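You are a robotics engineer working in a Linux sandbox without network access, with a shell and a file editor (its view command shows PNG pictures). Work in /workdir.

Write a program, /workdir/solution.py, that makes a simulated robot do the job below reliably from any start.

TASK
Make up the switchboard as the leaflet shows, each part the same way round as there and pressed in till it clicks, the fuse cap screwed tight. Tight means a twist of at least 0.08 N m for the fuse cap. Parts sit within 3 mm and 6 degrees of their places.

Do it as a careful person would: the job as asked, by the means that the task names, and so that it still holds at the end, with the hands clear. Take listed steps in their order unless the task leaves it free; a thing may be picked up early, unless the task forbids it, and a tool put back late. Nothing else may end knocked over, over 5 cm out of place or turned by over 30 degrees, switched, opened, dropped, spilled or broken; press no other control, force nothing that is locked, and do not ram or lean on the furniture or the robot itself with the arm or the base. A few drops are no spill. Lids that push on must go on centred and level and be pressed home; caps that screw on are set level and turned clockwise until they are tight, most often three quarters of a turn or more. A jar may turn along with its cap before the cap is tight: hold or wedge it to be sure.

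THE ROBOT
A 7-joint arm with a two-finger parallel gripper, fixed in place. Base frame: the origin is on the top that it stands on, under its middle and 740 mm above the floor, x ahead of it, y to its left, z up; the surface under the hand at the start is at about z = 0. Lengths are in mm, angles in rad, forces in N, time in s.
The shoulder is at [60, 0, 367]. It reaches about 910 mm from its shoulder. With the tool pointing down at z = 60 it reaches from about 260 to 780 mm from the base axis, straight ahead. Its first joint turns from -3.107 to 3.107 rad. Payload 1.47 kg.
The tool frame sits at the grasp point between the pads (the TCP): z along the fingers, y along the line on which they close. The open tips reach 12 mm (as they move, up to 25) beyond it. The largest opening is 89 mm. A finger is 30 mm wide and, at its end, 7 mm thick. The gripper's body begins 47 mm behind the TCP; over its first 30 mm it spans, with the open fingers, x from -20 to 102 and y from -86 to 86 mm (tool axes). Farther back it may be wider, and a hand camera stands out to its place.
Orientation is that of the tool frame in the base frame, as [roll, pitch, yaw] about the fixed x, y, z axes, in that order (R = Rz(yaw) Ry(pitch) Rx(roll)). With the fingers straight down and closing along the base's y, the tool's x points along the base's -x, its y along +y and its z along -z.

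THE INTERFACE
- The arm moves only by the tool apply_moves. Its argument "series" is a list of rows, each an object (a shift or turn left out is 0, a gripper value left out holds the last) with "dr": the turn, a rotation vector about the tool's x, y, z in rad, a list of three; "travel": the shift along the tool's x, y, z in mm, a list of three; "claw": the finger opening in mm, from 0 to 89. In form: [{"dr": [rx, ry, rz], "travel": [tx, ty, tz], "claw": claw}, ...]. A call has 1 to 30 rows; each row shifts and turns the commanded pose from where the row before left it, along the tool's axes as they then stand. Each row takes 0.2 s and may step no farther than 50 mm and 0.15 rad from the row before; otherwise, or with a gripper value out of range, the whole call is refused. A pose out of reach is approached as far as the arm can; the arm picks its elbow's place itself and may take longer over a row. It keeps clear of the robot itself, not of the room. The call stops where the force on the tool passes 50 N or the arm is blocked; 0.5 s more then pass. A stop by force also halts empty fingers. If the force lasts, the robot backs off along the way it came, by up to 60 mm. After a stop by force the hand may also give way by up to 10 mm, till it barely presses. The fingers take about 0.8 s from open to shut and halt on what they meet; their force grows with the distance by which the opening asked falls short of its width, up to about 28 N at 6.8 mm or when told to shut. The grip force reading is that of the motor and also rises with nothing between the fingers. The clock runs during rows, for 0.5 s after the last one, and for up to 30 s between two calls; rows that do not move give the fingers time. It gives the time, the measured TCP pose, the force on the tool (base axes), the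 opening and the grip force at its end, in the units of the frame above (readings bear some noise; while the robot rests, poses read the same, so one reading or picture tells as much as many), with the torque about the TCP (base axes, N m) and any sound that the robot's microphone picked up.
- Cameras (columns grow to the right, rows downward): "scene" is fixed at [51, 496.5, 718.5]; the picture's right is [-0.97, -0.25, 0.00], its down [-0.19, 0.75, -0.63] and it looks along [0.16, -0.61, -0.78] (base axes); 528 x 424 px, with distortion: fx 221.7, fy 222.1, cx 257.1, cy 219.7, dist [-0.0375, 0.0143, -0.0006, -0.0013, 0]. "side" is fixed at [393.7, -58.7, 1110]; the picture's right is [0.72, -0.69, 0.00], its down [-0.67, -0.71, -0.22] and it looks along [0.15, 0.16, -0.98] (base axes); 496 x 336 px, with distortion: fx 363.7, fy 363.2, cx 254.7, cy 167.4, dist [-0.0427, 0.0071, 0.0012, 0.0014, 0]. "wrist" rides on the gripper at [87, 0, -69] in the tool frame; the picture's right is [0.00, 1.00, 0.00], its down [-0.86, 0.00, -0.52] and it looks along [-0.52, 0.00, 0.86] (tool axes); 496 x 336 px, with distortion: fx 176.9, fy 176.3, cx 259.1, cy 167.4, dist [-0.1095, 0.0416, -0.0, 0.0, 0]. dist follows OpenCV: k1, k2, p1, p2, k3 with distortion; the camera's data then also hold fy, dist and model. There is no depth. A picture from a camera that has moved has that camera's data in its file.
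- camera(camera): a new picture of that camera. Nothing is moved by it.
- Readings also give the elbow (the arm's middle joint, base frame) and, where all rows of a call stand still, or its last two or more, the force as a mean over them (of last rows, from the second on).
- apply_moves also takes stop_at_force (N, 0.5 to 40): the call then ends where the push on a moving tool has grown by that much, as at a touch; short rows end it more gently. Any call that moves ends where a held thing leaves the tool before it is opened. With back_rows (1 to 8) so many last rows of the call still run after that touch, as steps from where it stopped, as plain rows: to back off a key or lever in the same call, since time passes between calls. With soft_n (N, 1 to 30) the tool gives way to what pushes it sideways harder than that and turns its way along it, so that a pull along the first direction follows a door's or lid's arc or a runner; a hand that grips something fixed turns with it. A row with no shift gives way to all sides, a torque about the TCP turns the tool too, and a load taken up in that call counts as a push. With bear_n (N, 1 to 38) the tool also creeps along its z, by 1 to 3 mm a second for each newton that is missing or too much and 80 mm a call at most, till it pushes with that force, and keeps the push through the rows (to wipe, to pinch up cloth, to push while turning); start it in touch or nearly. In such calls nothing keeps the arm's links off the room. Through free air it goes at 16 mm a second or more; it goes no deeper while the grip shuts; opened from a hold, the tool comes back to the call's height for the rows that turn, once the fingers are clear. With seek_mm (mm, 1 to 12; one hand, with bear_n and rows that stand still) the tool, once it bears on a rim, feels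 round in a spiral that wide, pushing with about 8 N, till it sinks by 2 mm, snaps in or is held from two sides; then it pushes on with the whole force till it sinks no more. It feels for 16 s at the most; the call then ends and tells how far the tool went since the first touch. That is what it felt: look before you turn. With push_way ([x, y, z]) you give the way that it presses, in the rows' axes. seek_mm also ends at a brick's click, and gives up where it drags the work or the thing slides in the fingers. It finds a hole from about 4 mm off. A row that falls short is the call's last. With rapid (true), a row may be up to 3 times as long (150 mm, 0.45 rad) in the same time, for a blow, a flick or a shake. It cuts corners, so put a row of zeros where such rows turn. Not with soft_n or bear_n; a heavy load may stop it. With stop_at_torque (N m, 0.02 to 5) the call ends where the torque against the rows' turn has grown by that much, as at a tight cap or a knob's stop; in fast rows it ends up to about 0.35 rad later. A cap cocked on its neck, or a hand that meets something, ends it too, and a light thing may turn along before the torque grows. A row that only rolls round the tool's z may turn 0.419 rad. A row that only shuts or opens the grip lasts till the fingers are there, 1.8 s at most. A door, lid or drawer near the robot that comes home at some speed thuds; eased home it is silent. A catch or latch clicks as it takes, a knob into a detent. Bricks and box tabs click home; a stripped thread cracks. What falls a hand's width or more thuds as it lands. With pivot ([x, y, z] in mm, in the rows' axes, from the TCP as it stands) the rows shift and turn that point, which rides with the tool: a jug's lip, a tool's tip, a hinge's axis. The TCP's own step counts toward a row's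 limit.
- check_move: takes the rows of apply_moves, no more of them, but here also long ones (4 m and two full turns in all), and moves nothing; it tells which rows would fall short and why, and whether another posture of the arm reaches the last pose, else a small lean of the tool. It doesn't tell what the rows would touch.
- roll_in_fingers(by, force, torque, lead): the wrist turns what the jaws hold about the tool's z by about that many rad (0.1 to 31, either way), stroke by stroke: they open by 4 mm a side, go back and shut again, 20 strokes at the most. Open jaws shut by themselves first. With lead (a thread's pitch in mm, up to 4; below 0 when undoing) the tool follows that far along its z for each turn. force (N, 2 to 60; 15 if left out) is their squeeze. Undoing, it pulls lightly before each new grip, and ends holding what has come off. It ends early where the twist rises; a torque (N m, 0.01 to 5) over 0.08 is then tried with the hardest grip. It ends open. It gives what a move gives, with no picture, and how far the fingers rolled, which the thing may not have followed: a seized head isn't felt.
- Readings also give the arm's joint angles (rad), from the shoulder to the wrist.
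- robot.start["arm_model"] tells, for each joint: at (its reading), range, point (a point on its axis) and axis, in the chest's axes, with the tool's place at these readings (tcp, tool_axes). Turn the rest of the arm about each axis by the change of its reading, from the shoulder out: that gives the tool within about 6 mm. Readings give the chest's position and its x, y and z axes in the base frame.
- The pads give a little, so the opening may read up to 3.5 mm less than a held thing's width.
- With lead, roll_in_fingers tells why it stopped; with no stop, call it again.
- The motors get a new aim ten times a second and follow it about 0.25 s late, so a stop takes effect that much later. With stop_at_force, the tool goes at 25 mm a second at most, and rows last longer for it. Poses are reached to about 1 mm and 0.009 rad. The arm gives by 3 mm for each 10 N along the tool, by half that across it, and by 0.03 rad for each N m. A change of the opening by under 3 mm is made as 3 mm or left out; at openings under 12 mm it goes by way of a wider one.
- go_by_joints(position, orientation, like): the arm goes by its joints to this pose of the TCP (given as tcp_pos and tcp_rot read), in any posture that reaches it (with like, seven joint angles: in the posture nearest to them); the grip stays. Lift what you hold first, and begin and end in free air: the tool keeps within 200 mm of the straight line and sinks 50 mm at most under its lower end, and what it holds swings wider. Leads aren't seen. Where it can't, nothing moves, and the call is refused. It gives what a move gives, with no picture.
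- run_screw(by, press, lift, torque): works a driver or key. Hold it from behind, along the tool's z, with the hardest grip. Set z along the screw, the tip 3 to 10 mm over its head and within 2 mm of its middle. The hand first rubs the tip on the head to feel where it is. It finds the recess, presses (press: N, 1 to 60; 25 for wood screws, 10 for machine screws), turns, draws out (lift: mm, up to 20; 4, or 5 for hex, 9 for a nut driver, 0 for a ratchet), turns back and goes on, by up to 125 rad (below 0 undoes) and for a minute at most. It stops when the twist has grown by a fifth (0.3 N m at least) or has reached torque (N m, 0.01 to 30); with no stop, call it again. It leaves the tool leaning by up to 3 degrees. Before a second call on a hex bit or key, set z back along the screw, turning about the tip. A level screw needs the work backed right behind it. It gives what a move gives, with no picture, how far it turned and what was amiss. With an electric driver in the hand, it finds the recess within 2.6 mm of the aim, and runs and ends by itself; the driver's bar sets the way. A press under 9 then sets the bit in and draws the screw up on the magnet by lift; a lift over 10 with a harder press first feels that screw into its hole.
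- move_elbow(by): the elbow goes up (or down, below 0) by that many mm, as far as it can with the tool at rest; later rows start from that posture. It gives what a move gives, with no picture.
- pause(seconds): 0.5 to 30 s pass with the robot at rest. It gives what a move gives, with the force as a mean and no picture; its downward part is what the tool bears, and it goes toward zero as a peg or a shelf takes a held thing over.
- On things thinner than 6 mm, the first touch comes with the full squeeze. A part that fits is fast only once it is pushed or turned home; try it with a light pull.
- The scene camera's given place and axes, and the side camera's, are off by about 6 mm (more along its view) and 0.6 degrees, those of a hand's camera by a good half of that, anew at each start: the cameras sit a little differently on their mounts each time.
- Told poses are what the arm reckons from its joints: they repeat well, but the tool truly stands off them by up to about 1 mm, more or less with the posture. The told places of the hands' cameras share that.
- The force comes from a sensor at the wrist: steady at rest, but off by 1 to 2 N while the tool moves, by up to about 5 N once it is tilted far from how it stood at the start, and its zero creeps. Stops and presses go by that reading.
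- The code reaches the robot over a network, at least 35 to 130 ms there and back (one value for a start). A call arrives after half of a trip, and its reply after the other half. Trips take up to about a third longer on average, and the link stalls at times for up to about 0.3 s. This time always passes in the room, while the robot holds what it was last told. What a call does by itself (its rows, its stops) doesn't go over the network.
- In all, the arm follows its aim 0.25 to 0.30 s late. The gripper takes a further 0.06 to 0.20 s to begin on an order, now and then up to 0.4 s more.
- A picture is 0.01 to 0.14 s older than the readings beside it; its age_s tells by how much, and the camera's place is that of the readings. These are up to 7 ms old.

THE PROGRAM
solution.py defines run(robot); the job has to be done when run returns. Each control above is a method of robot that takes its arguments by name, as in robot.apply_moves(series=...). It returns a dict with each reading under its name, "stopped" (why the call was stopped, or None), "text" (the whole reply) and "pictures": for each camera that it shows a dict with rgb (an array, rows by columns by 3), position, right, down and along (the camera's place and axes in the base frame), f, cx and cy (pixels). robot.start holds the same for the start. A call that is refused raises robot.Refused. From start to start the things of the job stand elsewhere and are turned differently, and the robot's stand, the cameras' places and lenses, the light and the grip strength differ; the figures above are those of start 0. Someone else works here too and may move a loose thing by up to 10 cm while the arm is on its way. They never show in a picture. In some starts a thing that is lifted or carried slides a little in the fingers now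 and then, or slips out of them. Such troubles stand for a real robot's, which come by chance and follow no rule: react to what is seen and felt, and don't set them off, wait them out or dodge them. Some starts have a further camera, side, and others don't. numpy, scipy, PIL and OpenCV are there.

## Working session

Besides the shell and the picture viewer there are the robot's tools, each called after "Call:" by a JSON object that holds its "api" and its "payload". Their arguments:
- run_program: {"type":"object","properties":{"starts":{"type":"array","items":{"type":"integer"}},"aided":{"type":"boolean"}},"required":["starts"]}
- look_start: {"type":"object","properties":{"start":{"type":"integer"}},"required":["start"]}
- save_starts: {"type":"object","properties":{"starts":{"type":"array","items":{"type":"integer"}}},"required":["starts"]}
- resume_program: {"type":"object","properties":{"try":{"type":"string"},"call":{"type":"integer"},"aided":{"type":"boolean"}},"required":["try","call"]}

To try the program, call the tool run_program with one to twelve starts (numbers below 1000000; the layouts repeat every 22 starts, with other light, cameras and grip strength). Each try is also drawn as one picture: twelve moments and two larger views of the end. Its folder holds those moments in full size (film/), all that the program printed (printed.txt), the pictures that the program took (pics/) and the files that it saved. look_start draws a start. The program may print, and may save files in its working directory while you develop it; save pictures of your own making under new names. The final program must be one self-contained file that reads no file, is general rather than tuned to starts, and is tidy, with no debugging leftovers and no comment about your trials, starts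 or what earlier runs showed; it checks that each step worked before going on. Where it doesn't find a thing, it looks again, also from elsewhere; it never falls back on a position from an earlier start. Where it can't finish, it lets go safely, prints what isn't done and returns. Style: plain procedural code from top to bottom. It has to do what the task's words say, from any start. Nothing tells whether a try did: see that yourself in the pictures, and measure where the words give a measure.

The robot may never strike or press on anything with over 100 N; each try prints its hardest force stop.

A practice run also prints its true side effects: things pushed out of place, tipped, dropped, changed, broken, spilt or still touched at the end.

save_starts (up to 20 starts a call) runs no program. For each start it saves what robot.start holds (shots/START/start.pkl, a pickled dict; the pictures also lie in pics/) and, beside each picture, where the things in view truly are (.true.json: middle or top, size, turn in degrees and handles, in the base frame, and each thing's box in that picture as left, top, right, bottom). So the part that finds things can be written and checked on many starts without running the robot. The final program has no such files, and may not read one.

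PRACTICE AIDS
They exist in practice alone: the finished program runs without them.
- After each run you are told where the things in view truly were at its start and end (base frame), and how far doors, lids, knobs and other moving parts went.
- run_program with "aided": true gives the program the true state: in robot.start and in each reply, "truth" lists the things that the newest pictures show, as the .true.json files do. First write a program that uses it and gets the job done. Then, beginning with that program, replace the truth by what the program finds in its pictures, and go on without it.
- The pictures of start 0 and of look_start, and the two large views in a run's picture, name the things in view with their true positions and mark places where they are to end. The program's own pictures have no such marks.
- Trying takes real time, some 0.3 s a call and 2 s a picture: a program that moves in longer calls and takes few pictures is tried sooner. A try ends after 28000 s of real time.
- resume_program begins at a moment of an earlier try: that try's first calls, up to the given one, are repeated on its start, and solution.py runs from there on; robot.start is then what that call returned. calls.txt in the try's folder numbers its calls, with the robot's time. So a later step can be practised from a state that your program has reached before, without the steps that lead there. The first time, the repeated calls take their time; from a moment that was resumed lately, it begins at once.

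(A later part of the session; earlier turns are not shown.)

Call:
{"api": "run_program", "payload": {"starts": [165,156,158,159,160,161,162,167,168,169,170,171]}}

```text
start 165: the program ran to its end; ended at 1216 s after 810 calls; force stops 0; side effects: none; picture: runs/041_start165/film.png
truly, at the start (base frame, mm): neutral bar middle [387.0, -401.0, 21.0], turned -28.0 degrees; earth bar middle [443.0, -407.0, 21.0], turned 74.0 degrees; grey grid middle [391.0, -85.0, 26.0], turned -90.0 degrees; indicator lamp middle [273.0, 93.0, 22.0], turned 170.0 degrees; fuse holder middle [269.0, -505.0, 30.0], turned -90.0 degrees; light switch middle [269.0, -175.0, 30.0], turned -90.0 degrees; light switch middle [269.0, -16.0, 30.0], turned -90.0 degrees; light switch middle [269.0, -558.0, 30.0], turned -90.0 degrees; bell push middle [272.0, -647.0, 30.0], turned -26.0 degrees; fan regulator middle [199.0, -176.0, 32.0], turned 53.0 degrees; socket module middle [101.0, -390.0, 16.0], turned 134.0 degrees; socket module middle [120.0, -547.0, 16.0], turned 73.0 degrees; charger module middle [116.0, -297.0, 16.0], turned -4.0 degrees; power switch middle [269.0, -122.0, 30.0], turned -90.0 degrees; power switch middle [219.0, -773.0, 11.0], turned 32.0 degrees; gold face plate middle [391.0, -595.0, 28.0], turned -90.0 degrees
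truly, at the end (base frame, mm): neutral bar middle [264.0, -291.0, 25.0], turned -89.0 degrees; earth bar middle [264.0, -391.0, 25.0], turned 90.0 degrees; grey grid middle [264.0, -341.0, 59.0], turned -90.0 degrees; indicator lamp middle [298.0, -258.0, 61.0], turned 90.0 degrees; fuse holder middle [298.0, -282.0, 61.0], turned -90.0 degrees; light switch middle [298.0, -329.0, 62.0], turned -90.0 degrees; light switch middle [298.0, -352.0, 62.0], turned -89.0 degrees; light switch middle [298.0, -305.0, 62.0], turned -90.0 degrees; bell push middle [299.0, -376.0, 61.0], turned -90.0 degrees; fan regulator middle [298.0, -411.0, 63.0], turned -90.0 degrees; socket module middle [230.0, -341.0, 59.0], turned -90.0 degrees; socket module middle [230.0, -270.0, 59.0], turned -90.0 degrees; charger module middle [230.0, -411.0, 59.0], turned -90.0 degrees; power switch middle [230.0, -305.0, 62.0], turned -90.0 degrees; power switch middle [230.0, -376.0, 62.0], turned -90.0 degrees; gold face plate middle [264.0, -341.0, 69.0], turned -90.0 degrees
The switchboard is made up.
fitted 19

start 156: the program ran to its end; ended at 1270 s after 860 calls; force stops 0; side effects: none; picture: runs/041_start156/film.png
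truly, at the start (base frame, mm): neutral bar middle [573.0, 47.0, 21.0], turned 18.0 degrees; earth bar middle [639.0, -109.0, 21.0], turned -84.0 degrees; grey grid middle [407.0, 146.0, 26.0], turned -45.0 degrees; indicator lamp middle [310.0, 71.0, 29.0], turned -45.0 degrees; fuse holder middle [618.0, -238.0, 30.0], turned -45.0 degrees; light switch middle [385.0, -4.0, 30.0], turned -45.0 degrees; light switch middle [232.0, 160.0, 30.0], turned -1.0 degrees; light switch middle [655.0, -275.0, 30.0], turned -45.0 degrees; bell push middle [693.0, -313.0, 30.0], turned -45.0 degrees; fan regulator middle [390.0, -223.0, 20.0], turned 69.0 degrees; socket module middle [326.0, -56.0, 28.0], turned -45.0 degrees; socket module middle [607.0, -476.0, 16.0], turned 51.0 degrees; charger module middle [459.0, -312.0, 16.0], turned -163.0 degrees; power switch middle [550.0, -17.0, 30.0], turned 27.0 degrees; power switch middle [756.0, -398.0, 30.0], turned 22.0 degrees; gold face plate middle [768.0, -215.0, 28.0], turned -45.0 degrees
truly, at the end (base frame, mm): neutral bar middle [462.0, -90.0, 25.0], turned 135.0 degrees; earth bar middle [533.0, -160.0, 25.0], turned -45.0 degrees; grey grid middle [498.0, -125.0, 59.0], turned -45.0 degrees; indicator lamp middle [464.0, -42.0, 60.0], turned -45.0 degrees; fuse holder middle [480.0, -59.0, 61.0], turned -45.0 degrees; light switch middle [514.0, -92.0, 62.0], turned -45.0 degrees; light switch middle [531.0, -109.0, 62.0], turned -45.0 degrees; light switch middle [497.0, -75.0, 61.0], turned -45.0 degrees; bell push middle [547.0, -125.0, 62.0], turned -45.0 degrees; fan regulator middle [572.0, -150.0, 63.0], turned -45.0 degrees; socket module middle [424.0, -99.0, 59.0], turned -45.0 degrees; socket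 module middle [474.0, -149.0, 59.0], turned -45.0 degrees; charger module middle [524.0, -199.0, 59.0], turned 135.0 degrees; power switch middle [449.0, -124.0, 62.0], turned -45.0 degrees; power switch middle [499.0, -174.0, 62.0], turned -45.0 degrees; gold face plate middle [498.0, -125.0, 69.0], turned -45.0 degrees
The switchboard is made up.
fitted 19

start 158: the program ran to its end; ended at 1095 s after 794 calls; force stops 0; side effects: none; picture: runs/041_start158/film.png
truly, at the start (base frame, mm): neutral bar middle [566.0, 19.0, 21.0], turned 162.0 degrees; earth bar middle [639.0, -82.0, 21.0], turned -45.0 degrees; grey grid middle [407.0, 146.0, 26.0], turned -45.0 degrees; indicator lamp middle [310.0, 71.0, 29.0], turned -45.0 degrees; fuse holder middle [665.0, -40.0, 30.0], turned -103.0 degrees; light switch middle [385.0, -4.0, 30.0], turned -45.0 degrees; light switch middle [272.0, 108.0, 30.0], turned -45.0 degrees; light switch middle [641.0, -256.0, 30.0], turned 19.0 degrees; bell push middle [693.0, -313.0, 30.0], turned -45.0 degrees; fan regulator middle [272.0, -1.0, 32.0], turned -45.0 degrees; socket module middle [326.0, -56.0, 28.0], turned -45.0 degrees; socket module middle [536.0, -387.0, 16.0], turned 58.0 degrees; charger module middle [566.0, -296.0, 28.0], turned -45.0 degrees; power switch middle [347.0, 33.0, 30.0], turned -45.0 degrees; power switch middle [731.0, -366.0, 30.0], turned 43.0 degrees; gold face plate middle [768.0, -215.0, 28.0], turned -45.0 degrees
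truly, at the end (base frame, mm): neutral bar middle [462.0, -90.0, 25.0], turned 135.0 degrees; earth bar middle [533.0, -160.0, 25.0], turned -45.0 degrees; grey grid middle [498.0, -125.0, 59.0], turned -45.0 degrees; indicator lamp middle [464.0, -43.0, 61.0], turned -45.0 degrees; fuse holder middle [480.0, -59.0, 61.0], turned -45.0 degrees; light switch middle [530.0, -109.0, 61.0], turned -45.0 degrees; light switch middle [514.0, -92.0, 61.0], turned -45.0 degrees; light switch middle [497.0, -76.0, 62.0], turned -45.0 degrees; bell push middle [547.0, -126.0, 62.0], turned -45.0 degrees; fan regulator middle [572.0, -151.0, 63.0], turned -45.0 degrees; socket module middle [424.0, -99.0, 59.0], turned -45.0 degrees; socket module middle [474.0, -149.0, 59.0], turned -45.0 degrees; charger module middle [524.0, -199.0, 59.0], turned -45.0 degrees; power switch middle [449.0, -124.0, 61.0], turned -45.0 degrees; power switch middle [499.0, -174.0, 61.0], turned -45.0 degrees; gold face plate middle [498.0, -125.0, 69.0], turned -45.0 degrees
The switchboard is made up.
fitted 19

start 159: the program ran to its end; ended at 1380 s after 888 calls; force stops 0; side effects: none; picture: runs/041_start159/film.png
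truly, at the start (base frame, mm): neutral bar middle [689.0, -63.0, 21.0], turned -63.0 degrees; earth bar middle [639.0, -82.0, 21.0], turned -45.0 degrees; grey grid middle [407.0, 146.0, 26.0], turned -45.0 degrees; indicator lamp middle [310.0, 71.0, 29.0], turned -45.0 degrees; fuse holder middle [525.0, 23.0, 30.0], turned 130.0 degrees; light switch middle [385.0, -4.0, 30.0], turned -45.0 degrees; light switch middle [228.0, 184.0, 25.0], turned -138.0 degrees; light switch middle [635.0, -272.0, 30.0], turned -6.0 degrees; bell push middle [693.0, -313.0, 30.0], turned -45.0 degrees; fan regulator middle [363.0, -186.0, 26.0], turned -144.0 degrees; socket module middle [326.0, -56.0, 28.0], turned -45.0 degrees; socket module middle [604.0, -354.0, 28.0], turned -126.0 degrees; charger module middle [441.0, -280.0, 16.0], turned 113.0 degrees; power switch middle [347.0, 33.0, 30.0], turned -45.0 degrees; power switch middle [769.0, -376.0, 30.0], turned -154.0 degrees; gold face plate middle [768.0, -215.0, 28.0], turned -45.0 degrees
truly, at the end (base frame, mm): neutral bar middle [463.0, -89.0, 25.0], turned -45.0 degrees; earth bar middle [534.0, -160.0, 25.0], turned -45.0 degrees; grey grid middle [498.0, -125.0, 59.0], turned -45.0 degrees; indicator lamp middle [465.0, -42.0, 61.0], turned -45.0 degrees; fuse holder middle [481.0, -59.0, 61.0], turned 135.0 degrees; light switch middle [498.0, -76.0, 61.0], turned -46.0 degrees; light switch middle [531.0, -109.0, 62.0], turned -45.0 degrees; light switch middle [515.0, -92.0, 62.0], turned -45.0 degrees; bell push middle [548.0, -126.0, 61.0], turned -45.0 degrees; fan regulator middle [572.0, -151.0, 63.0], turned -45.0 degrees; socket module middle [425.0, -98.0, 59.0], turned -45.0 degrees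; socket module middle [474.0, -149.0, 59.0], turned -45.0 degrees; charger module middle [524.0, -199.0, 59.0], turned 134.0 degrees; power switch middle [450.0, -123.0, 61.0], turned -45.0 degrees; power switch middle [499.0, -174.0, 62.0], turned -45.0 degrees; gold face plate middle [498.0, -125.0, 69.0], turned -45.0 degrees
The switchboard is made up.
fitted 19

start 160: the program ran to its end; ended at 1072 s after 764 calls; force stops 0; side effects: none; picture: runs/041_start160/film.png
truly, at the start (base frame, mm): neutral bar middle [547.0, -13.0, 21.0], turned 170.0 degrees; earth bar middle [646.0, -93.0, 21.0], turned 147.0 degrees; grey grid middle [407.0, 146.0, 26.0], turned -45.0 degrees; indicator lamp middle [310.0, 71.0, 29.0], turned -45.0 degrees; fuse holder middle [674.0, -30.0, 30.0], turned 35.0 degrees; light switch middle [385.0, -4.0, 30.0], turned -45.0 degrees; light switch middle [272.0, 108.0, 30.0], turned -45.0 degrees; light switch middle [655.0, -275.0, 30.0], turned -45.0 degrees; bell push middle [693.0, -313.0, 30.0], turned -45.0 degrees; fan regulator middle [382.0, -236.0, 20.0], turned 156.0 degrees; socket module middle [311.0, -25.0, 28.0], turned 129.0 degrees; socket module middle [547.0, -414.0, 16.0], turned 111.0 degrees; charger module middle [505.0, -331.0, 22.0], turned 6.0 degrees; power switch middle [347.0, 33.0, 30.0], turned -45.0 degrees; power switch middle [730.0, -350.0, 30.0], turned -45.0 degrees; gold face plate middle [768.0, -215.0, 28.0], turned -45.0 degrees
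truly, at the end (base frame, mm): neutral bar middle [463.0, -89.0, 25.0], turned 135.0 degrees; earth bar middle [533.0, -160.0, 25.0], turned 135.0 degrees; grey grid middle [498.0, -125.0, 59.0], turned -45.0 degrees; indicator lamp middle [465.0, -42.0, 60.0], turned -45.0 degrees; fuse holder middle [481.0, -59.0, 61.0], turned 135.0 degrees; light switch middle [514.0, -92.0, 62.0], turned -45.0 degrees; light switch middle [531.0, -109.0, 62.0], turned -45.0 degrees; light switch middle [498.0, -75.0, 61.0], turned -46.0 degrees; bell push middle [547.0, -126.0, 62.0], turned -45.0 degrees; fan regulator middle [572.0, -151.0, 63.0], turned -45.0 degrees; socket module middle [474.0, -149.0, 59.0], turned -46.0 degrees; socket module middle [424.0, -98.0, 59.0], turned -45.0 degrees; charger module middle [524.0, -199.0, 59.0], turned -45.0 degrees; power switch middle [449.0, -123.0, 61.0], turned -45.0 degrees; power switch middle [499.0, -174.0, 61.0], turned -45.0 degrees; gold face plate middle [498.0, -125.0, 69.0], turned -45.0 degrees
The switchboard is made up.
fitted 19

start 161: the program ran to its end; ended at 1208 s after 804 calls; force stops 0; side effects: none; picture: runs/041_start161/film.png
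truly, at the start (base frame, mm): neutral bar middle [698.0, -52.0, 21.0], turned 140.0 degrees; earth bar middle [556.0, 42.0, 21.0], turned 141.0 degrees; grey grid middle [407.0, 146.0, 26.0], turned -45.0 degrees; indicator lamp middle [310.0, 71.0, 29.0], turned -45.0 degrees; fuse holder middle [607.0, -252.0, 30.0], turned 55.0 degrees; light switch middle [385.0, -4.0, 30.0], turned -45.0 degrees; light switch middle [272.0, 108.0, 30.0], turned -45.0 degrees; light switch middle [655.0, -275.0, 30.0], turned -45.0 degrees; bell push middle [693.0, -313.0, 30.0], turned -45.0 degrees; fan regulator middle [272.0, -1.0, 32.0], turned -45.0 degrees; socket module middle [354.0, -206.0, 16.0], turned 41.0 degrees; socket module middle [621.0, -351.0, 28.0], turned -45.0 degrees; charger module middle [402.0, -271.0, 16.0], turned -117.0 degrees; power switch middle [347.0, 33.0, 30.0], turned -45.0 degrees; power switch middle [759.0, -378.0, 30.0], turned -14.0 degrees; gold face plate middle [768.0, -215.0, 28.0], turned -45.0 degrees
truly, at the end (base frame, mm): neutral bar middle [463.0, -90.0, 25.0], turned 135.0 degrees; earth bar middle [534.0, -160.0, 25.0], turned 135.0 degrees; grey grid middle [498.0, -125.0, 59.0], turned -45.0 degrees; indicator lamp middle [464.0, -42.0, 60.0], turned -45.0 degrees; fuse holder middle [481.0, -59.0, 61.0], turned -45.0 degrees; light switch middle [514.0, -92.0, 61.0], turned -45.0 degrees; light switch middle [531.0, -109.0, 61.0], turned -45.0 degrees; light switch middle [497.0, -76.0, 62.0], turned -45.0 degrees; bell push middle [548.0, -125.0, 62.0], turned -45.0 degrees; fan regulator middle [572.0, -151.0, 63.0], turned -45.0 degrees; socket module middle [474.0, -149.0, 59.0], turned -45.0 degrees;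 socket module middle [424.0, -99.0, 59.0], turned -45.0 degrees; charger module middle [524.0, -199.0, 59.0], turned -45.0 degrees; power switch middle [450.0, -124.0, 62.0], turned -45.0 degrees; power switch middle [499.0, -174.0, 61.0], turned -45.0 degrees; gold face plate middle [498.0, -125.0, 69.0], turned -45.0 degrees
The switchboard is made up.
fitted 19

start 162: the program ran to its end; ended at 1191 s after 819 calls; force stops 0; side effects: none; picture: runs/041_start162/film.png
truly, at the start (base frame, mm): cartridge fuse middle [490.0, 364.0, 28.0], turned 0.0 degrees; neutral bar middle [437.0, 387.0, 21.0], turned 52.0 degrees; earth bar middle [567.0, 322.0, 21.0], turned 2.0 degrees; grey grid middle [235.0, 341.0, 26.0], turned 0.0 degrees; indicator lamp middle [219.0, 219.0, 29.0], turned 0.0 degrees; fuse holder middle [655.0, 219.0, 30.0], turned 0.0 degrees; light switch middle [335.0, 234.0, 30.0], turned 87.0 degrees; light switch middle [166.0, 219.0, 30.0], turned 0.0 degrees; light switch middle [531.0, 367.0, 30.0], turned -128.0 degrees; bell push middle [728.0, 215.0, 30.0], turned 120.0 degrees; fan regulator middle [243.0, 141.0, 32.0], turned 0.0 degrees; socket module middle [332.0, 149.0, 28.0], turned 78.0 degrees; socket module middle [797.0, 74.0, 21.0], turned 165.0 degrees; charger module middle [624.0, 76.0, 16.0], turned 88.0 degrees; power switch middle [272.0, 219.0, 30.0], turned 0.0 degrees; power switch middle [862.0, 240.0, 30.0], turned 91.0 degrees
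truly, at the end (base frame, mm): neutral bar middle [441.0, 214.0, 25.0], turned -1.0 degrees; earth bar middle [541.0, 214.0, 25.0], turned 0.0 degrees; grey grid middle [491.0, 214.0, 59.0], turned 0.0 degrees; indicator lamp middle [408.0, 248.0, 61.0], turned 0.0 degrees; fuse holder middle [432.0, 248.0, 61.0], turned 0.0 degrees; light switch middle [502.0, 248.0, 61.0], turned 1.0 degrees; light switch middle [455.0, 249.0, 61.0], turned 0.0 degrees; light switch middle [479.0, 248.0, 61.0], turned 0.0 degrees; bell push middle [526.0, 248.0, 62.0], turned 0.0 degrees; fan regulator middle [561.0, 248.0, 63.0], turned 0.0 degrees; socket module middle [420.0, 180.0, 59.0], turned 0.0 degrees; socket module middle [490.0, 180.0, 59.0], turned 0.0 degrees; charger module middle [561.0, 180.0, 59.0], turned 0.0 degrees; power switch middle [455.0, 180.0, 61.0], turned 0.0 degrees; power switch middle [526.0, 180.0, 61.0], turned 0.0 degrees; gold face plate middle [491.0, 214.0, 69.0], turned 0.0 degrees
The switchboard is made up.
fitted 19

start 167: the program ran to its end; ended at 1147 s after 768 calls; force stops 0; side effects: none; picture: runs/041_start167/film.png
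truly, at the start (base frame, mm): neutral bar middle [566.0, 60.0, 21.0], turned -39.0 degrees; earth bar middle [605.0, -56.0, 21.0], turned 138.0 degrees; grey grid middle [407.0, 146.0, 26.0], turned -45.0 degrees; indicator lamp middle [310.0, 71.0, 29.0], turned -45.0 degrees; fuse holder middle [674.0, -57.0, 30.0], turned 130.0 degrees; light switch middle [385.0, -4.0, 30.0], turned -45.0 degrees; light switch middle [211.0, 207.0, 11.0], turned -27.0 degrees; light switch middle [655.0, -275.0, 30.0], turned -45.0 degrees; bell push middle [693.0, -313.0, 30.0], turned -45.0 degrees; fan regulator middle [406.0, -194.0, 32.0], turned -47.0 degrees; socket module middle [326.0, -56.0, 28.0], turned -45.0 degrees; socket module middle [563.0, -348.0, 28.0], turned -138.0 degrees; charger module middle [476.0, -312.0, 16.0], turned -142.0 degrees; power switch middle [347.0, 33.0, 30.0], turned -45.0 degrees; power switch middle [730.0, -350.0, 30.0], turned -45.0 degrees; gold face plate middle [768.0, -215.0, 28.0], turned -45.0 degrees
truly, at the end (base frame, mm): neutral bar middle [463.0, -90.0, 25.0], turned -45.0 degrees; earth bar middle [534.0, -160.0, 25.0], turned 135.0 degrees; grey grid middle [498.0, -125.0, 59.0], turned -45.0 degrees; indicator lamp middle [465.0, -43.0, 61.0], turned -45.0 degrees; fuse holder middle [481.0, -59.0, 61.0], turned 135.0 degrees; light switch middle [515.0, -92.0, 61.0], turned -45.0 degrees; light switch middle [531.0, -109.0, 61.0], turned -45.0 degrees; light switch middle [498.0, -76.0, 62.0], turned -45.0 degrees; bell push middle [548.0, -126.0, 62.0], turned -45.0 degrees; fan regulator middle [572.0, -151.0, 63.0], turned -45.0 degrees; socket module middle [425.0, -99.0, 59.0], turned -45.0 degrees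; socket module middle [474.0, -149.0, 59.0], turned -45.0 degrees; charger module middle [524.0, -199.0, 59.0], turned 135.0 degrees; power switch middle [450.0, -124.0, 62.0], turned -45.0 degrees; power switch middle [500.0, -174.0, 61.0], turned -45.0 degrees; gold face plate middle [498.0, -125.0, 69.0], turned -45.0 degrees
The switchboard is made up.
fitted 19

start 168: the program ran to its end; ended at 1131 s after 751 calls; force stops 0; side effects: none; picture: runs/041_start168/film.png
truly, at the start (base frame, mm): neutral bar middle [514.0, 32.0, 21.0], turned 124.0 degrees; earth bar middle [609.0, -74.0, 21.0], turned -45.0 degrees; grey grid middle [407.0, 146.0, 26.0], turned -45.0 degrees; indicator lamp middle [310.0, 71.0, 29.0], turned -45.0 degrees; fuse holder middle [618.0, -238.0, 30.0], turned -45.0 degrees; light switch middle [385.0, -4.0, 30.0], turned -45.0 degrees; light switch middle [272.0, 108.0, 30.0], turned -45.0 degrees; light switch middle [655.0, -275.0, 30.0], turned -45.0 degrees; bell push middle [693.0, -313.0, 30.0], turned -45.0 degrees; fan regulator middle [272.0, -1.0, 32.0], turned -45.0 degrees; socket module middle [326.0, -56.0, 28.0], turned -45.0 degrees; socket module middle [572.0, -357.0, 28.0], turned 14.0 degrees; charger module middle [430.0, -266.0, 16.0], turned 172.0 degrees; power switch middle [347.0, 33.0, 30.0], turned -45.0 degrees; power switch middle [743.0, -371.0, 30.0], turned 90.0 degrees; gold face plate middle [768.0, -215.0, 28.0], turned -45.0 degrees
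truly, at the end (base frame, mm): neutral bar middle [463.0, -89.0, 25.0], turned 135.0 degrees; earth bar middle [534.0, -160.0, 25.0], turned -45.0 degrees; grey grid middle [499.0, -125.0, 59.0], turned -45.0 degrees; indicator lamp middle [465.0, -42.0, 61.0], turned -45.0 degrees; fuse holder middle [481.0, -59.0, 61.0], turned -45.0 degrees; light switch middle [515.0, -92.0, 62.0], turned -45.0 degrees; light switch middle [531.0, -109.0, 61.0], turned -45.0 degrees; light switch middle [498.0, -76.0, 62.0], turned -45.0 degrees; bell push middle [548.0, -125.0, 62.0], turned -46.0 degrees; fan regulator middle [573.0, -150.0, 63.0], turned -45.0 degrees; socket module middle [425.0, -99.0, 59.0], turned -45.0 degrees; socket module middle [475.0, -149.0, 59.0], turned -45.0 degrees; charger module middle [525.0, -199.0, 59.0], turned 135.0 degrees; power switch middle [450.0, -124.0, 61.0], turned -45.0 degrees; power switch middle [500.0, -174.0, 62.0], turned -45.0 degrees; gold face plate middle [499.0, -125.0, 69.0], turned -45.0 degrees
The switchboard is made up.
fitted 19

start 169: the program ran to its end; ended at 590 s after 241 calls; force stops 0; side effects: none; picture: runs/041_start169/film.png
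truly, at the start (base frame, mm): neutral bar middle [522.0, 18.0, 21.0], turned 171.0 degrees; earth bar middle [645.0, -10.0, 21.0], turned -53.0 degrees; grey grid middle [407.0, 146.0, 26.0], turned -45.0 degrees; indicator lamp middle [310.0, 71.0, 29.0], turned -45.0 degrees; fuse holder middle [604.0, -242.0, 30.0], turned -14.0 degrees; light switch middle [385.0, -4.0, 30.0], turned -45.0 degrees; light switch middle [272.0, 108.0, 30.0], turned -45.0 degrees; light switch middle [655.0, -275.0, 30.0], turned -45.0 degrees; bell push middle [693.0, -313.0, 30.0], turned -45.0 degrees; fan regulator middle [272.0, -1.0, 32.0], turned -45.0 degrees; socket module middle [326.0, -56.0, 28.0], turned -45.0 degrees; socket module middle [631.0, -462.0, 16.0], turned -120.0 degrees; charger module middle [512.0, -380.0, 16.0], turned -171.0 degrees; power switch middle [347.0, 33.0, 30.0], turned -45.0 degrees; power switch middle [730.0, -350.0, 30.0], turned -45.0 degrees; gold face plate middle [768.0, -215.0, 28.0], turned -45.0 degrees
truly, at the end (base frame, mm): neutral bar middle [463.0, -89.0, 25.0], turned 135.0 degrees; earth bar middle [645.0, -10.0, 21.0], turned -53.0 degrees; grey grid middle [407.0, 146.0, 26.0], turned -45.0 degrees; indicator lamp middle [310.0, 71.0, 29.0], turned -45.0 degrees; fuse holder middle [604.0, -242.0, 30.0], turned -14.0 degrees; light switch middle [385.0, -4.0, 30.0], turned -45.0 degrees; light switch middle [272.0, 108.0, 30.0], turned -45.0 degrees; light switch middle [656.0, -275.0, 30.0], turned -45.0 degrees; bell push middle [693.0, -313.0, 30.0], turned -45.0 degrees; fan regulator middle [272.0, -1.0, 32.0], turned -45.0 degrees; socket module middle [326.0, -56.0, 28.0], turned -45.0 degrees; socket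 module middle [631.0, -462.0, 16.0], turned -120.0 degrees; charger module middle [512.0, -380.0, 16.0], turned -171.0 degrees; power switch middle [347.0, 33.0, 30.0], turned -45.0 degrees; power switch middle [730.0, -350.0, 30.0], turned -45.0 degrees; gold face plate middle [768.0, -215.0, 28.0], turned -45.0 degrees
Stopped: the earth bar was not found. Not fitted: earth bar, grid, lamp, fuse holder, light switch, light switch, light switch, bell push, fan regulator, socket, socket, charger, power switch, power switch, face plate, fuse, knob, fuse cap.
fitted 1

start 170: the program ran to its end; ended at 1072 s after 756 calls; force stops 0; side effects: none; picture: runs/041_start170/film.png
truly, at the start (base frame, mm): neutral bar middle [566.0, -29.0, 21.0], turned -22.0 degrees; earth bar middle [639.0, -82.0, 21.0], turned -45.0 degrees; grey grid middle [407.0, 146.0, 26.0], turned -45.0 degrees; indicator lamp middle [310.0, 71.0, 29.0], turned -45.0 degrees; fuse holder middle [618.0, -238.0, 30.0], turned -45.0 degrees; light switch middle [385.0, -4.0, 30.0], turned -45.0 degrees; light switch middle [272.0, 108.0, 30.0], turned -45.0 degrees; light switch middle [662.0, -42.0, 30.0], turned 124.0 degrees; bell push middle [693.0, -313.0, 30.0], turned -45.0 degrees; fan regulator middle [272.0, -1.0, 32.0], turned -45.0 degrees; socket module middle [423.0, -211.0, 28.0], turned 47.0 degrees; socket module middle [607.0, -467.0, 16.0], turned 85.0 degrees; charger module middle [519.0, -351.0, 16.0], turned -140.0 degrees; power switch middle [536.0, 40.0, 30.0], turned -117.0 degrees; power switch middle [738.0, -374.0, 30.0], turned 80.0 degrees; gold face plate middle [768.0, -215.0, 28.0], turned -45.0 degrees
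truly, at the end (base frame, mm): neutral bar middle [463.0, -88.0, 25.0], turned -45.0 degrees; earth bar middle [534.0, -159.0, 25.0], turned -45.0 degrees; grey grid middle [498.0, -124.0, 59.0], turned -45.0 degrees; indicator lamp middle [464.0, -41.0, 61.0], turned -45.0 degrees; fuse holder middle [481.0, -58.0, 61.0], turned -45.0 degrees; light switch middle [498.0, -75.0, 61.0], turned -45.0 degrees; light switch middle [531.0, -108.0, 62.0], turned -45.0 degrees; light switch middle [514.0, -91.0, 62.0], turned -45.0 degrees; bell push middle [547.0, -125.0, 62.0], turned -45.0 degrees; fan regulator middle [572.0, -150.0, 63.0], turned -45.0 degrees; socket module middle [424.0, -98.0, 59.0], turned -45.0 degrees; socket module middle [474.0, -148.0, 59.0], turned -45.0 degrees; charger module middle [524.0, -198.0, 59.0], turned 135.0 degrees; power switch middle [449.0, -123.0, 62.0], turned -45.0 degrees; power switch middle [499.0, -173.0, 62.0], turned -45.0 degrees; gold face plate middle [498.0, -124.0, 69.0], turned -45.0 degrees
The switchboard is made up.
fitted 19

start 171: the program ran to its end; ended at 1148 s after 789 calls; force stops 0; side effects: none; picture: runs/041_start171/film.png
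truly, at the start (base frame, mm): neutral bar middle [583.0, 20.0, 21.0], turned -97.0 degrees; earth bar middle [527.0, 45.0, 21.0], turned 42.0 degrees; grey grid middle [407.0, 146.0, 26.0], turned -45.0 degrees; indicator lamp middle [310.0, 71.0, 29.0], turned -45.0 degrees; fuse holder middle [618.0, -238.0, 30.0], turned -45.0 degrees; light switch middle [385.0, -4.0, 30.0], turned -45.0 degrees; light switch middle [272.0, 108.0, 30.0], turned -45.0 degrees; light switch middle [655.0, -275.0, 30.0], turned -45.0 degrees; bell push middle [750.0, -402.0, 30.0], turned -139.0 degrees; fan regulator middle [272.0, -1.0, 32.0], turned -45.0 degrees; socket module middle [326.0, -56.0, 28.0], turned -45.0 degrees; socket module middle [621.0, -351.0, 28.0], turned -45.0 degrees; charger module middle [530.0, -372.0, 16.0], turned -153.0 degrees; power switch middle [347.0, 33.0, 30.0], turned -45.0 degrees; power switch middle [730.0, -350.0, 30.0], turned -45.0 degrees; gold face plate middle [768.0, -215.0, 28.0], turned -45.0 degrees
truly, at the end (base frame, mm): neutral bar middle [463.0, -89.0, 25.0], turned 134.0 degrees; earth bar middle [533.0, -160.0, 25.0], turned -46.0 degrees; grey grid middle [498.0, -125.0, 59.0], turned -45.0 degrees; indicator lamp middle [465.0, -42.0, 61.0], turned -45.0 degrees; fuse holder middle [481.0, -59.0, 61.0], turned -45.0 degrees; light switch middle [514.0, -92.0, 62.0], turned -45.0 degrees; light switch middle [531.0, -109.0, 62.0], turned -45.0 degrees; light switch middle [498.0, -75.0, 62.0], turned -45.0 degrees; bell push middle [547.0, -126.0, 62.0], turned -46.0 degrees; fan regulator middle [572.0, -151.0, 63.0], turned -46.0 degrees; socket module middle [474.0, -149.0, 59.0], turned -45.0 degrees;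 socket module middle [424.0, -98.0, 59.0], turned -45.0 degrees; charger module middle [524.0, -199.0, 59.0], turned 135.0 degrees; power switch middle [449.0, -123.0, 62.0], turned -46.0 degrees; power switch middle [499.0, -173.0, 62.0], turned -45.0 degrees; gold face plate middle [498.0, -125.0, 69.0], turned -45.0 degrees
The switchboard is made up.
fitted 19
```

```bash
cd /workdir; ls runs/041_start169; cat /tmp/lg.sh; W=240 bash /tmp/lg.sh runs/041_start169 | head -90
```

```text
calls.txt
film
film.png
log.txt
pics
pics.pkl
printed.txt
solution.py
step0.pkl
step1.pkl
for d in "$@"; do echo "#### $d"; sed -E 's/(~[-0-9.]+\/[-0-9,]+ ){2,}((~[-0-9.]+\/[-0-9,]+ ){2})/… \2/; s/stopped in row [0-9]+: the force on the tool changed.*got/touch/; s/fly [0-9] [0-3] //g' $d/log.txt | grep -v '^$' | cut -c1-${W:-330}; done
#### runs/041_start169
#0 kit match 77.063545
#1 #2 #3 box share 1.0 [ 4.97015705e+02 -1.24495745e+02  3.14474983e-05] -0.788117357269845
#4 #5 #6 #7 #8 #9 #10 #11 grid scatter 0 share 0.82
face plate scatter 0 share 0.88
closer [ 189. -175.    7.]
#12 #13 closer [-362.   23.   19.]
#14 #15 closer [-418.  111.    7.]
#16 #17 closer [-205.  127.   39.]
#18 #19 closer [-298.  126.   39.]
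#20 #21 camera [-2.19  3.76 10.88  1.06 -0.31 -0.4 ] [1.27 1.32 1.45] 18
grid -254,126 t0 | face plate 255,126 t0 | fuse 0,149 t0 | socket -169,-73 t0 | fan regulator -247,-72 t0 | socket 333,-144 t0 | light switch -164,4 t0 | power switch -217,4 t0 | light switch -324,4 t5 | fuse holder 158,-7 t0 | light switch
== 0 neutral bar t=170.1 real 417
take neutral bar fit cost 0.5 lean 0 open 22
#22 inspect neutral bar {'neutral bar': 1.45, 'earth bar': 1.32}
    moved 1.0 0.3° t0
grasp True [0.5 0.2 0.9] 12.0 of 12.0
#23 grip 0.65 0.65  [-1.8  0.6  1.2] [ 0. -0. -0.] board 0.72 [ 0.  -0.3] 0.07 floor -1.5 probe 1.5 True … ~2.6/-6,2,19 ~1.7/-6,1,22 click
== 1 earth bar t=218.3 real 488
hunt earth bar
#24 #25 #26 #27 #28 #29 #30 #31 #32 closer [-603.   49.    7.]
fly 2 -6 #33 #34 closer [-534.  -16.    7.]
#35 #36 closer [-580.    2.    7.]
#37 #38 closer [-361.   22.   19.]
#39 #40 #41 #42 #43 #44 #45 #46 #47 #48 #49 closer [-361.   20.   19.]
#50 #51 closer [-419.  109.    7.]
#52 #53 closer [-350.  125.   39.]
#54 #55 closer [-222.  127.   39.]
#56 #57 #58 #59 #60 #61 #62 #63 closer [-602.  100.    7.]
fly 2 -32 #64 #65 closer [-603.  212.    7.]
#66 #67 closer [-587.   26.    7.]
#68 #69 closer [-536.  125.    7.]
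#70 #71 
END t=590 real 1040
```

```bash
cd /workdir; sed -n '/^def known/,/^def read_arm/p' solution.py
```

```text
def known(but=None):
    """All things whose places are known, as (name, pose)."""
    fitted = [(name, chain(WORLD['board'], place)) for name, place in WORLD['fitted']]
    return WORLD['fixed'] + fitted + [(thing['name'], thing['pose']) for thing in WORLD['things'] if thing is not but]


def height_map(things):
    """The top of what stands at each mm of the kit's frame."""
    heights, slabs = np.zeros((FLOOR[3] - FLOOR[1], FLOOR[2] - FLOOR[0]), np.float32), []
    for name, pose in things:
        if name not in ('leaflet', 'stand'):
            slabs += [carry(chain(inverse(WORLD['kit']), pose), corners_of(piece)) for piece in SHAPES[name]]
    for corners in sorted(slabs, key=lambda corners: corners[:, 2].max()):
        outline = cv2.convexHull(np.int32(np.round(corners[:, :2] - FLOOR[:2])))
        cv2.fillConvexPoly(heights, outline, float(corners[:, 2].max()))
    return heights


def ground_under(heights, points):
    spots = (points[..., :2] - WORLD['kit'][0][:2]) @ WORLD['kit'][1][:2, :2] - FLOOR[:2] + .5
    x, y = (spots[..., k].astype(int).clip(0, heights.shape[1 - k] - 1) for k in (0, 1))
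    return heights[y, x]


def resting(name, heights, spots, rotations):
    """The positions at which a part, so turned and with its centre over these spots, touches the ground."""
    hull = np.vstack([surface(name, 7)[:, :3], *[corners_of(piece) for piece in SHAPES[name][:2]]])
    positions = np.c_[spots, np.zeros(len(spots))] - rotations @ centre_of(name)
    points = hull @ rotations.transpose(0, 2, 1) + positions[:, None]
    return positions + np.outer((ground_under(heights, points) - points[..., 2]).max(1), UP)


def best_views(views, point, count):
    """The views that show a point best, and not all from one side."""
    ring = point + np.array([(0, 0, 10), (18, 0, 0), (-18, 0, 0), (0, 18, 0), (0, -18, 0)], np.float32)
    sights = [eye_of(view)[0] - point for view in views]
    worth = [lookup(view, ring)[1].mean() ** 2 * sight[2] / np.linalg.norm(sight) ** 2.5
             for view, sight in zip(views, sights)]
    return [views[k] for k in np.argsort(worth)[::-1][:count] if worth[k] > .25 * max(worth)]


def strange_spots(views, heights, margin):
    """Places where something unexplained stands in all the views that show them, largest first."""
    x, y = np.mgrid[-490 - margin:490 + margin:2.5, -240 - margin:212 + margin:2.5]
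    points = carry(WORLD['kit'], np.stack([x, y, 0 * x], -1))
    points[..., 2] = ground_under(heights, points) + 7
    points, strange, weight = points.astype(np.float32), 0, 1e-3
    made = np.maximum(*[CAMERA['suits'][k:STUFF['mat']:3].max(0) for k in (0, 2)])
    for view in views:
        index, seen = lookup(view, points)
        sight = eye_of(view)[0] - points
        worth = seen * (250 * sight[..., 2] / (sight ** 2).sum(-1)) ** 3
        strange, weight = strange + worth * (made[view['code']] > view['usual'] + .3).take(index), weight + worth
    solid = (ndimage.uniform_filter(strange / weight, 3) > .65) & (weight > .15) & in_play(points) & ~on_board(points)
    inner = ndimage.gaussian_filter(ndimage.distance_transform_edt(solid), 1.5)
    spots = []
    while inner.max() > .9 and len(spots) < 40:
        peak = np.unravel_index(inner.argmax(), inner.shape)
        apart_by = np.hypot(x - x[peak], y - y[peak])
        mass = inner ** 2 * (apart_by < 20)
        spots.append(np.tensordot(mass, points, 2) / mass.sum())
        inner[apart_by < 16 + 3 * inner[peak]] = 0
    return spots


def settle(name, views, heights, spot, rotation, play=(4, 4, .2, .2, .2), rounds=6, gap=5):
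    """Improves a guess at how a part lies. Returns its likeness and pose."""
    def poses(states):
        rotations = turns(states[:, 2:]) @ rotation
        return resting(name, heights, states[:, :2], rotations), rotations

    def score(states):
        positions, rotations = poses(states)
        middles = positions + rotations @ centre_of(name)
        return likeness(surface(name, gap), positions, rotations, views) - 15 * middles[:, 2]

    _, state = climb(score, (*spot[:2], 0, 0, 0), play, rounds, 80)
    positions, rotations = poses(state[None])
    return likeness_at(name, (positions[0], rotations[0]), views), (positions[0], rotations[0])


def guesses(names, views, heights, spot):
    """The likeliest ways in which parts of these names could lie at a spot, as (likeness, pose, name)."""
    around = spins(np.arange(16) * np.pi / 8 + RANDOM.random())
    slope = np.cross(ground_under(heights, spot + 36 * around[:, :, 0]).clip(0, 14) @ around[:, :, 0], UP)
    lies = [(np.eye(3), rest) for rest in RESTS]
    if np.linalg.norm(slope) > 14:
        lies += [(turn(slope / np.linalg.norm(slope) * angle), RESTS[0]) for angle in (.4, .8, -.4, -.8)]
    rough, shifts = [], np.tile([(0, 0, 0), (6, 0, 0), (-6, 0, 0), (0, 6, 0), (0, -6, 0)], (16, 1))
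    for name, (k, (tip, rest)) in itertools.product(names, enumerate(lies)):
        if name not in ROUND or k not in (2, 3, 4):
            rotations = np.repeat(tip @ around @ rest, 5, 0)
            along = rotations[:, :, 0] * np.tile((0, 9, -9, 18, -18), 16)[:, None]
            spots = (spot + (along if name.endswith('bar') else shifts))[:, :2]
            scores = likeness(surface(name, 7), resting(name, heights, spots, rotations), rotations, views)
            best = scores.argmax()
            rough.append((scores[best] + (200 if k == 0 else 0), name, spots[best], rotations[best]))
    rough.sort(key=lambda guess: -guess[0])
    rough = [*[guess for guess in rough if guess[1] not in ROUND][:6],
             *[guess for guess in rough if guess[1] in ROUND][:4]]
    found = [(*settle(name, views, heights, start, rotation), name) for _, name, start, rotation in rough]
    return sorted(found, key=lambda guess: -guess[0])


def look_alikes(name):
    """The shifts and turns after which a part looks nearly the same."""
    if name.endswith('bar'):
        return [placed(x) for x in (0, -10.5, 10.5)]
    if name in ROUND:
        return [placed(), (2 * centre_of(name), RESTS[5])]
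    count = 4 if name in ('fan regulator', 'socket', 'charger') else 2 if name.endswith(('switch', 'push')) else 1
    return [placed(yaw=2 * np.pi * k / count) for k in range(count)]


def marks_shown(name, pose, views):
    """How much darker a part's marks and holes show than the face round them, from 0 to 1; .2 if no view faces them."""
    ratios, cross = [], np.array([(1, 0), (0, 1), (-1, 0), (0, -1)])
    marks = [piece for piece in SHAPES[name] if piece[0] == 'mark']
    for (_, outline, low, high), view in itertools.product(marks, views):
        half = np.ptp(outline, axis=0) / 2
        on_and_round = outline.mean(0) + np.vstack([cross * half * .4, cross * (half + 2.2)])
        points = carry(pose, np.c_[on_and_round, np.full(8, high)])
        sight = eye_of(view)[0] - points[0]
        if np.sign(low) * sight @ pose[1][:, 2] > .4 * np.linalg.norm(sight) and lookup(view, points)[1].all():
            spots = np.float32(project(eye_of(view), points))[None]
            shades = cv2.remap(view['rgb'], spots, None, cv2.INTER_LINEAR)[0].mean(1) + 5
            ratios.append(shades[:4].mean() / np.median(shades[4:]))
    return 1 - np.mean(ratios) if ratios else .2


def grounded(name, pose, heights, eye):
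    """A pose, slid along the line of sight till the part touches the ground."""
    sight = pose[0] - eye[0]
    for _ in range(4):
        rest = resting(name, heights, carry(pose, centre_of(name))[None, :2], pose[1][None])[0]
        pose = shifted(pose, sight / sight[2] * np.clip(.6 * (rest - pose[0])[2], -3, 3))
    return pose


def levelled(name, rotation):
    """The nearest turn in which a part lies on one of its flats, and how far off that is."""
    sides = [np.r_[-rotation[2, :2], 0] + 1e-9] if name in ROUND else [*np.eye(3)[:2], *-np.eye(3)[:2]]
    taper = .09 if size_of(name)[1] == 45 else 0
    normals = np.array([-UP, UP, *[side / np.linalg.norm(side) - taper * UP for side in sides]]) @ rotation.T
    lowest = normals[normals[:, 2].argmin()]
    angle, axis = np.arctan2(np.hypot(*lowest[:2]), -lowest[2]), np.cross(UP, lowest)
    return turn(axis * angle / (np.linalg.norm(axis) + 1e-9)) @ rotation, angle


def polish(name, views, heights, rough):
    """The exact pose of a part that lies about so, its marks the right way round, and how well it matches."""
    if name in ROUND and rough[1][2, 2] < 0:
        rough = chain(rough, look_alikes(name)[1])
    fits, even = [], np.ptp(ground_under(heights, carry(rough, corners_in(name) * (1.2, 1.2, 1)))) < 1
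    for pose in [chain(rough, change) for change in look_alikes(name)[:1 if name == 'fuse' else 4]]:
        level, off = levelled(name, pose[1])
        if off < .3:
            flat = resting(name, heights, carry(pose, centre_of(name))[None, :2], level[None])[0], level
            fits.append(align(views, name, flat, (3, 3, .2, .01, .01, 3), rounds=9))
        if off > .1:
            fit, share = align(views, name, pose, (3, 3, 1, 2, 2, 3), rounds=12)
            if len(views) == 1:
                fit, share = align(views, name, grounded(name, fit, heights, eye_of(views[0])), (3, 3, .2, 1, 1, 1))
            fits.append((fit, share - (.1 if even else .03)))
    return max(fits, key=lambda fit: fit[1] + .4 * marks_shown(name, fit[0], views))


def likeness_at(name, pose, views):
    return likeness(surface(name, 2), pose[0][None], pose[1][None], views)[0]


def identify(views, heights, spot, expected=None):
    """What could lie at a spot: for each likely name, how well it matches and its pose."""
    names = sorted(set(WORLD['open']) - {*FRAMES, 'fuse'} | ({expected['name']} if expected else set()))
    found = guesses(names, views, heights, spot) if views and names else []
    fits = []
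    if expected and found:
        fits.append((expected['name'], *polish(expected['name'], views, heights, expected['pose'])))
    for match, rough, name in found:
        if match > max(.1 * SIZES[name], .7 * found[0][0]) and not any(
                share > .72 and SIZES[other] == SIZES[name] for other, _, share in fits):
            fits.append((name, *polish(name, views, heights, rough)))
    if not fits:
        return {}
    first, pose, _ = max(fits, key=lambda fit: fit[2] + .5 * likeness_at(*fit[:2], views) / max(found[0][0], 1))
    for name in names:
        similar = name != first and SIZES[name] == SIZES[first]
        if similar and likeness_at(name, pose, views) > .65 * likeness_at(first, pose, views):
            fits.append((name, *polish(name, views, heights, pose)))
    matches, options = [likeness_at(name, pose, views) for name, pose, _ in fits], {}
    for (name, pose, share), match in zip(fits, matches):
        quality = share + .3 * min(match / SIZES[name], 1.5) + .5 * match / max(*matches, found[0][0], 1)
        if share > .4 and quality > options.get(name, (1.15,))[0]:
            options[name] = quality, pose
    if expected and fits[0][2] > .35 and apart(fits[0][1], expected['pose'])[0] < 4:
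        options.setdefault(expected['name'], (1.15, fits[0][1]))
    return options


def rummage(name, views, last, likely):
    """Tries a missing part in all attitudes round a pose, and enters it if it is there.

    This finds the thin fuse; where the part is likely to be, it also finds one that has tumbled onto the board.
    """
    centre, thin, heights, fits = centre_of(name), name == 'fuse', height_map(known()), []
    if name not in missing() or not views or not (thin or likely and on_board(last[0], 40)):
        return
    play, others = np.array([4, 4, 4, .2, .2, .2]) / (3 if thin else 1), solids(known())
    for view in views:
        explain(view, known())

    def score(middles, rotations):
        return likeness(surface(name, 4 if thin else 6), middles - rotations @ centre, rotations, views)

    def tried(middle, rotation):
        pose, share = align(views, name, (middle - rotation @ centre, rotation), np.full(6, 3), rounds=12)
        middle, match = carry(pose, centre), likeness_at(name, pose, views) / SIZES[name]
        standing = thin and abs(pose[1][2, 2]) > .97
        plain = in_play(middle) and (match > 1.2 or likely and on_board(middle) != standing)
        room = gap(solids([(name, pose)]), others)
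        doubt = min(2 * match, .1 * (room + 15)) if name in ROUND else .1 * (room + 3.5)
        return plain * (share + .4 * marks_shown(name, pose, views) + min(.3 * match, .2) + min(doubt, 0)), share, pose

    for rest in [RESTS[0], *([RESTS[1]] * 6 if thin else RESTS)]:
        tips = RANDOM.normal(size=(12000, 3)) * RANDOM.choice((0, 0, .4), (12000, 1))
        rotations = spins(RANDOM.uniform(0, 7, 12000)) @ turns(tips) @ rest
        middles = RANDOM.normal((*last[0][:2], 72 + size_of(name).min() / 3), (55, 55, 0) if thin else (25, 25, 8),
                                (12000, 3))
        if thin:
            propped = RANDOM.integers(2, size=12000)
            middles[:, 2] = ground_under(heights, middles) + 3 + 13 * abs(rotations[:, 2, 2]) * propped
        scores = np.concatenate([score(middles[k:k + 2000], rotations[k:k + 2000]) for k in range(0, 12000, 2000)])
        for k in np.argsort(-scores)[:5]:
            _, state = climb(lambda states: score(states[:, :3], turns(states[:, 3:]) @ rotations[k]),
                             (*middles[k], 0, 0, 0), play, 8, 80)
            fits.append(tried(state[:3], turn(state[3:]) @ rotations[k]))
    for x, y, z in itertools.product((0, -.45, .45), (0, -.45, .45), (28, 40) if thin else (63, 74, 85)):
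        fits.append(tried(np.r_[last[0][:2], z], last[1] @ turn((x, y, 0))))
    fits = sorted(fits, key=lambda fit: fit[0])[-8:]
    for change, k in itertools.product((look_alikes(name) * 16)[:16], range(8)):
        pose, nudge = chain(fits[k][2], change), RANDOM.normal(size=6) * play * .6
        retried = tried(carry(pose, centre) + nudge[:3], turn(nudge[3:]) @ pose[1])
        fits[k] = max(fits[k], retried, key=lambda fit: fit[0])
    quality, share, pose = max(fits, key=lambda fit: fit[0])
    log('q %.2f rummage share %.2f like %.2f marks %.2f' % (quality, share, likeness_at(name, pose, views) / SIZES[name], marks_shown(name, pose, views)), carry(inverse(WORLD['kit']), carry(pose, centre)).round(), 't%d' % np.degrees(tilt_of(pose)))  # dev
    DEV['last'] = pose  # dev
    if share > .65 and quality > .8:
        WORLD['things'].append({'name': name, 'pose': pose, 'options': {name: (1 + share, pose)}, 'play': WEDGED})


def named(name):
    return [thing for thing in WORLD['things'] if thing['name'] == name]


def missing():
    return {name for name in WORLD['open'] if len(named(name)) < WORLD['open'].count(name)}


def on_board(points, margin=0):
    """Whether points lie over the board, once the grid closes it."""
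    over = (abs(carry(inverse(WORLD['board']), points)[..., :2]) < np.add((113, 75), margin)).all(-1)
    return over & (len(WORLD['fitted']) > 2)


def in_play(points):
    """Whether a part could lie at these points: neither behind the leaflet nor in the robot's stand."""
    x, y, _ = np.moveaxis(carry(inverse(WORLD['kit']), points), -1, 0)
    return (y < np.where(abs(x) < 260, 207, 330)) & (np.hypot(points[..., 0], points[..., 1]) > 140)


def assign():
    """Gives each thing the name that suits it, so that no name is used more often than it is wanted."""
    things, names = WORLD['things'], WORLD['open']
    qualities = [thing['options'].get(name, (0,))[0] for thing in things for name in names]
    table = np.reshape(qualities, (len(things), len(names)))
    WORLD['things'] = []
    for row, column in zip(*optimize.linear_sum_assignment(table, maximize=True)):
        if table[row, column] > 0:
            thing = things[row]
            if thing.get('name') != names[column]:
                thing.update(name=names[column], pose=thing['options'][names[column]][1])
            WORLD['things'].append(thing)


def add_thing(options):
    """Enters a thing, unless a better match already stands in its place."""
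    name = max(options, key=lambda name: options[name][0])
    new = {'name': name, 'pose': options[name][1], 'options': options}
    for thing in WORLD['things']:
        if thing['name'] not in FRAMES and np.linalg.norm(middle_of(thing) - middle_of(new)) < 17:
            if max(quality for quality, _ in thing['options'].values()) < options[name][0]:
                thing.update(new)
            return
    WORLD['things'].append(new)


def middle_of(thing):
    return carry(thing['pose'], centre_of(thing['name']))


def discover(views, margin=0):
    """Enters the parts that the views show and that are not yet known. Returns the spots that stay unexplained."""
    for view in views:
        explain(view, known())
    heights, left = height_map(known()), []
    for spot in strange_spots(views, heights, margin):
        inside = [depth_in(piece, carry(inverse(thing['pose']), [spot]))[0] > -8
                  for thing in WORLD['things'] if thing['name'] not in FRAMES for piece in SHAPES[thing['name']]]
        if not any(inside):
            options = identify(best_views(views, spot, 3), heights, spot)
            if options:
                add_thing(options)
            else:
                left.append(spot)
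    assign()
    return left


# ---------------------------------------------------------------- reach and room

ARM = {}
STEERED = [0, 1, 3, 4, 5, 6]


def read_arm(start):
```

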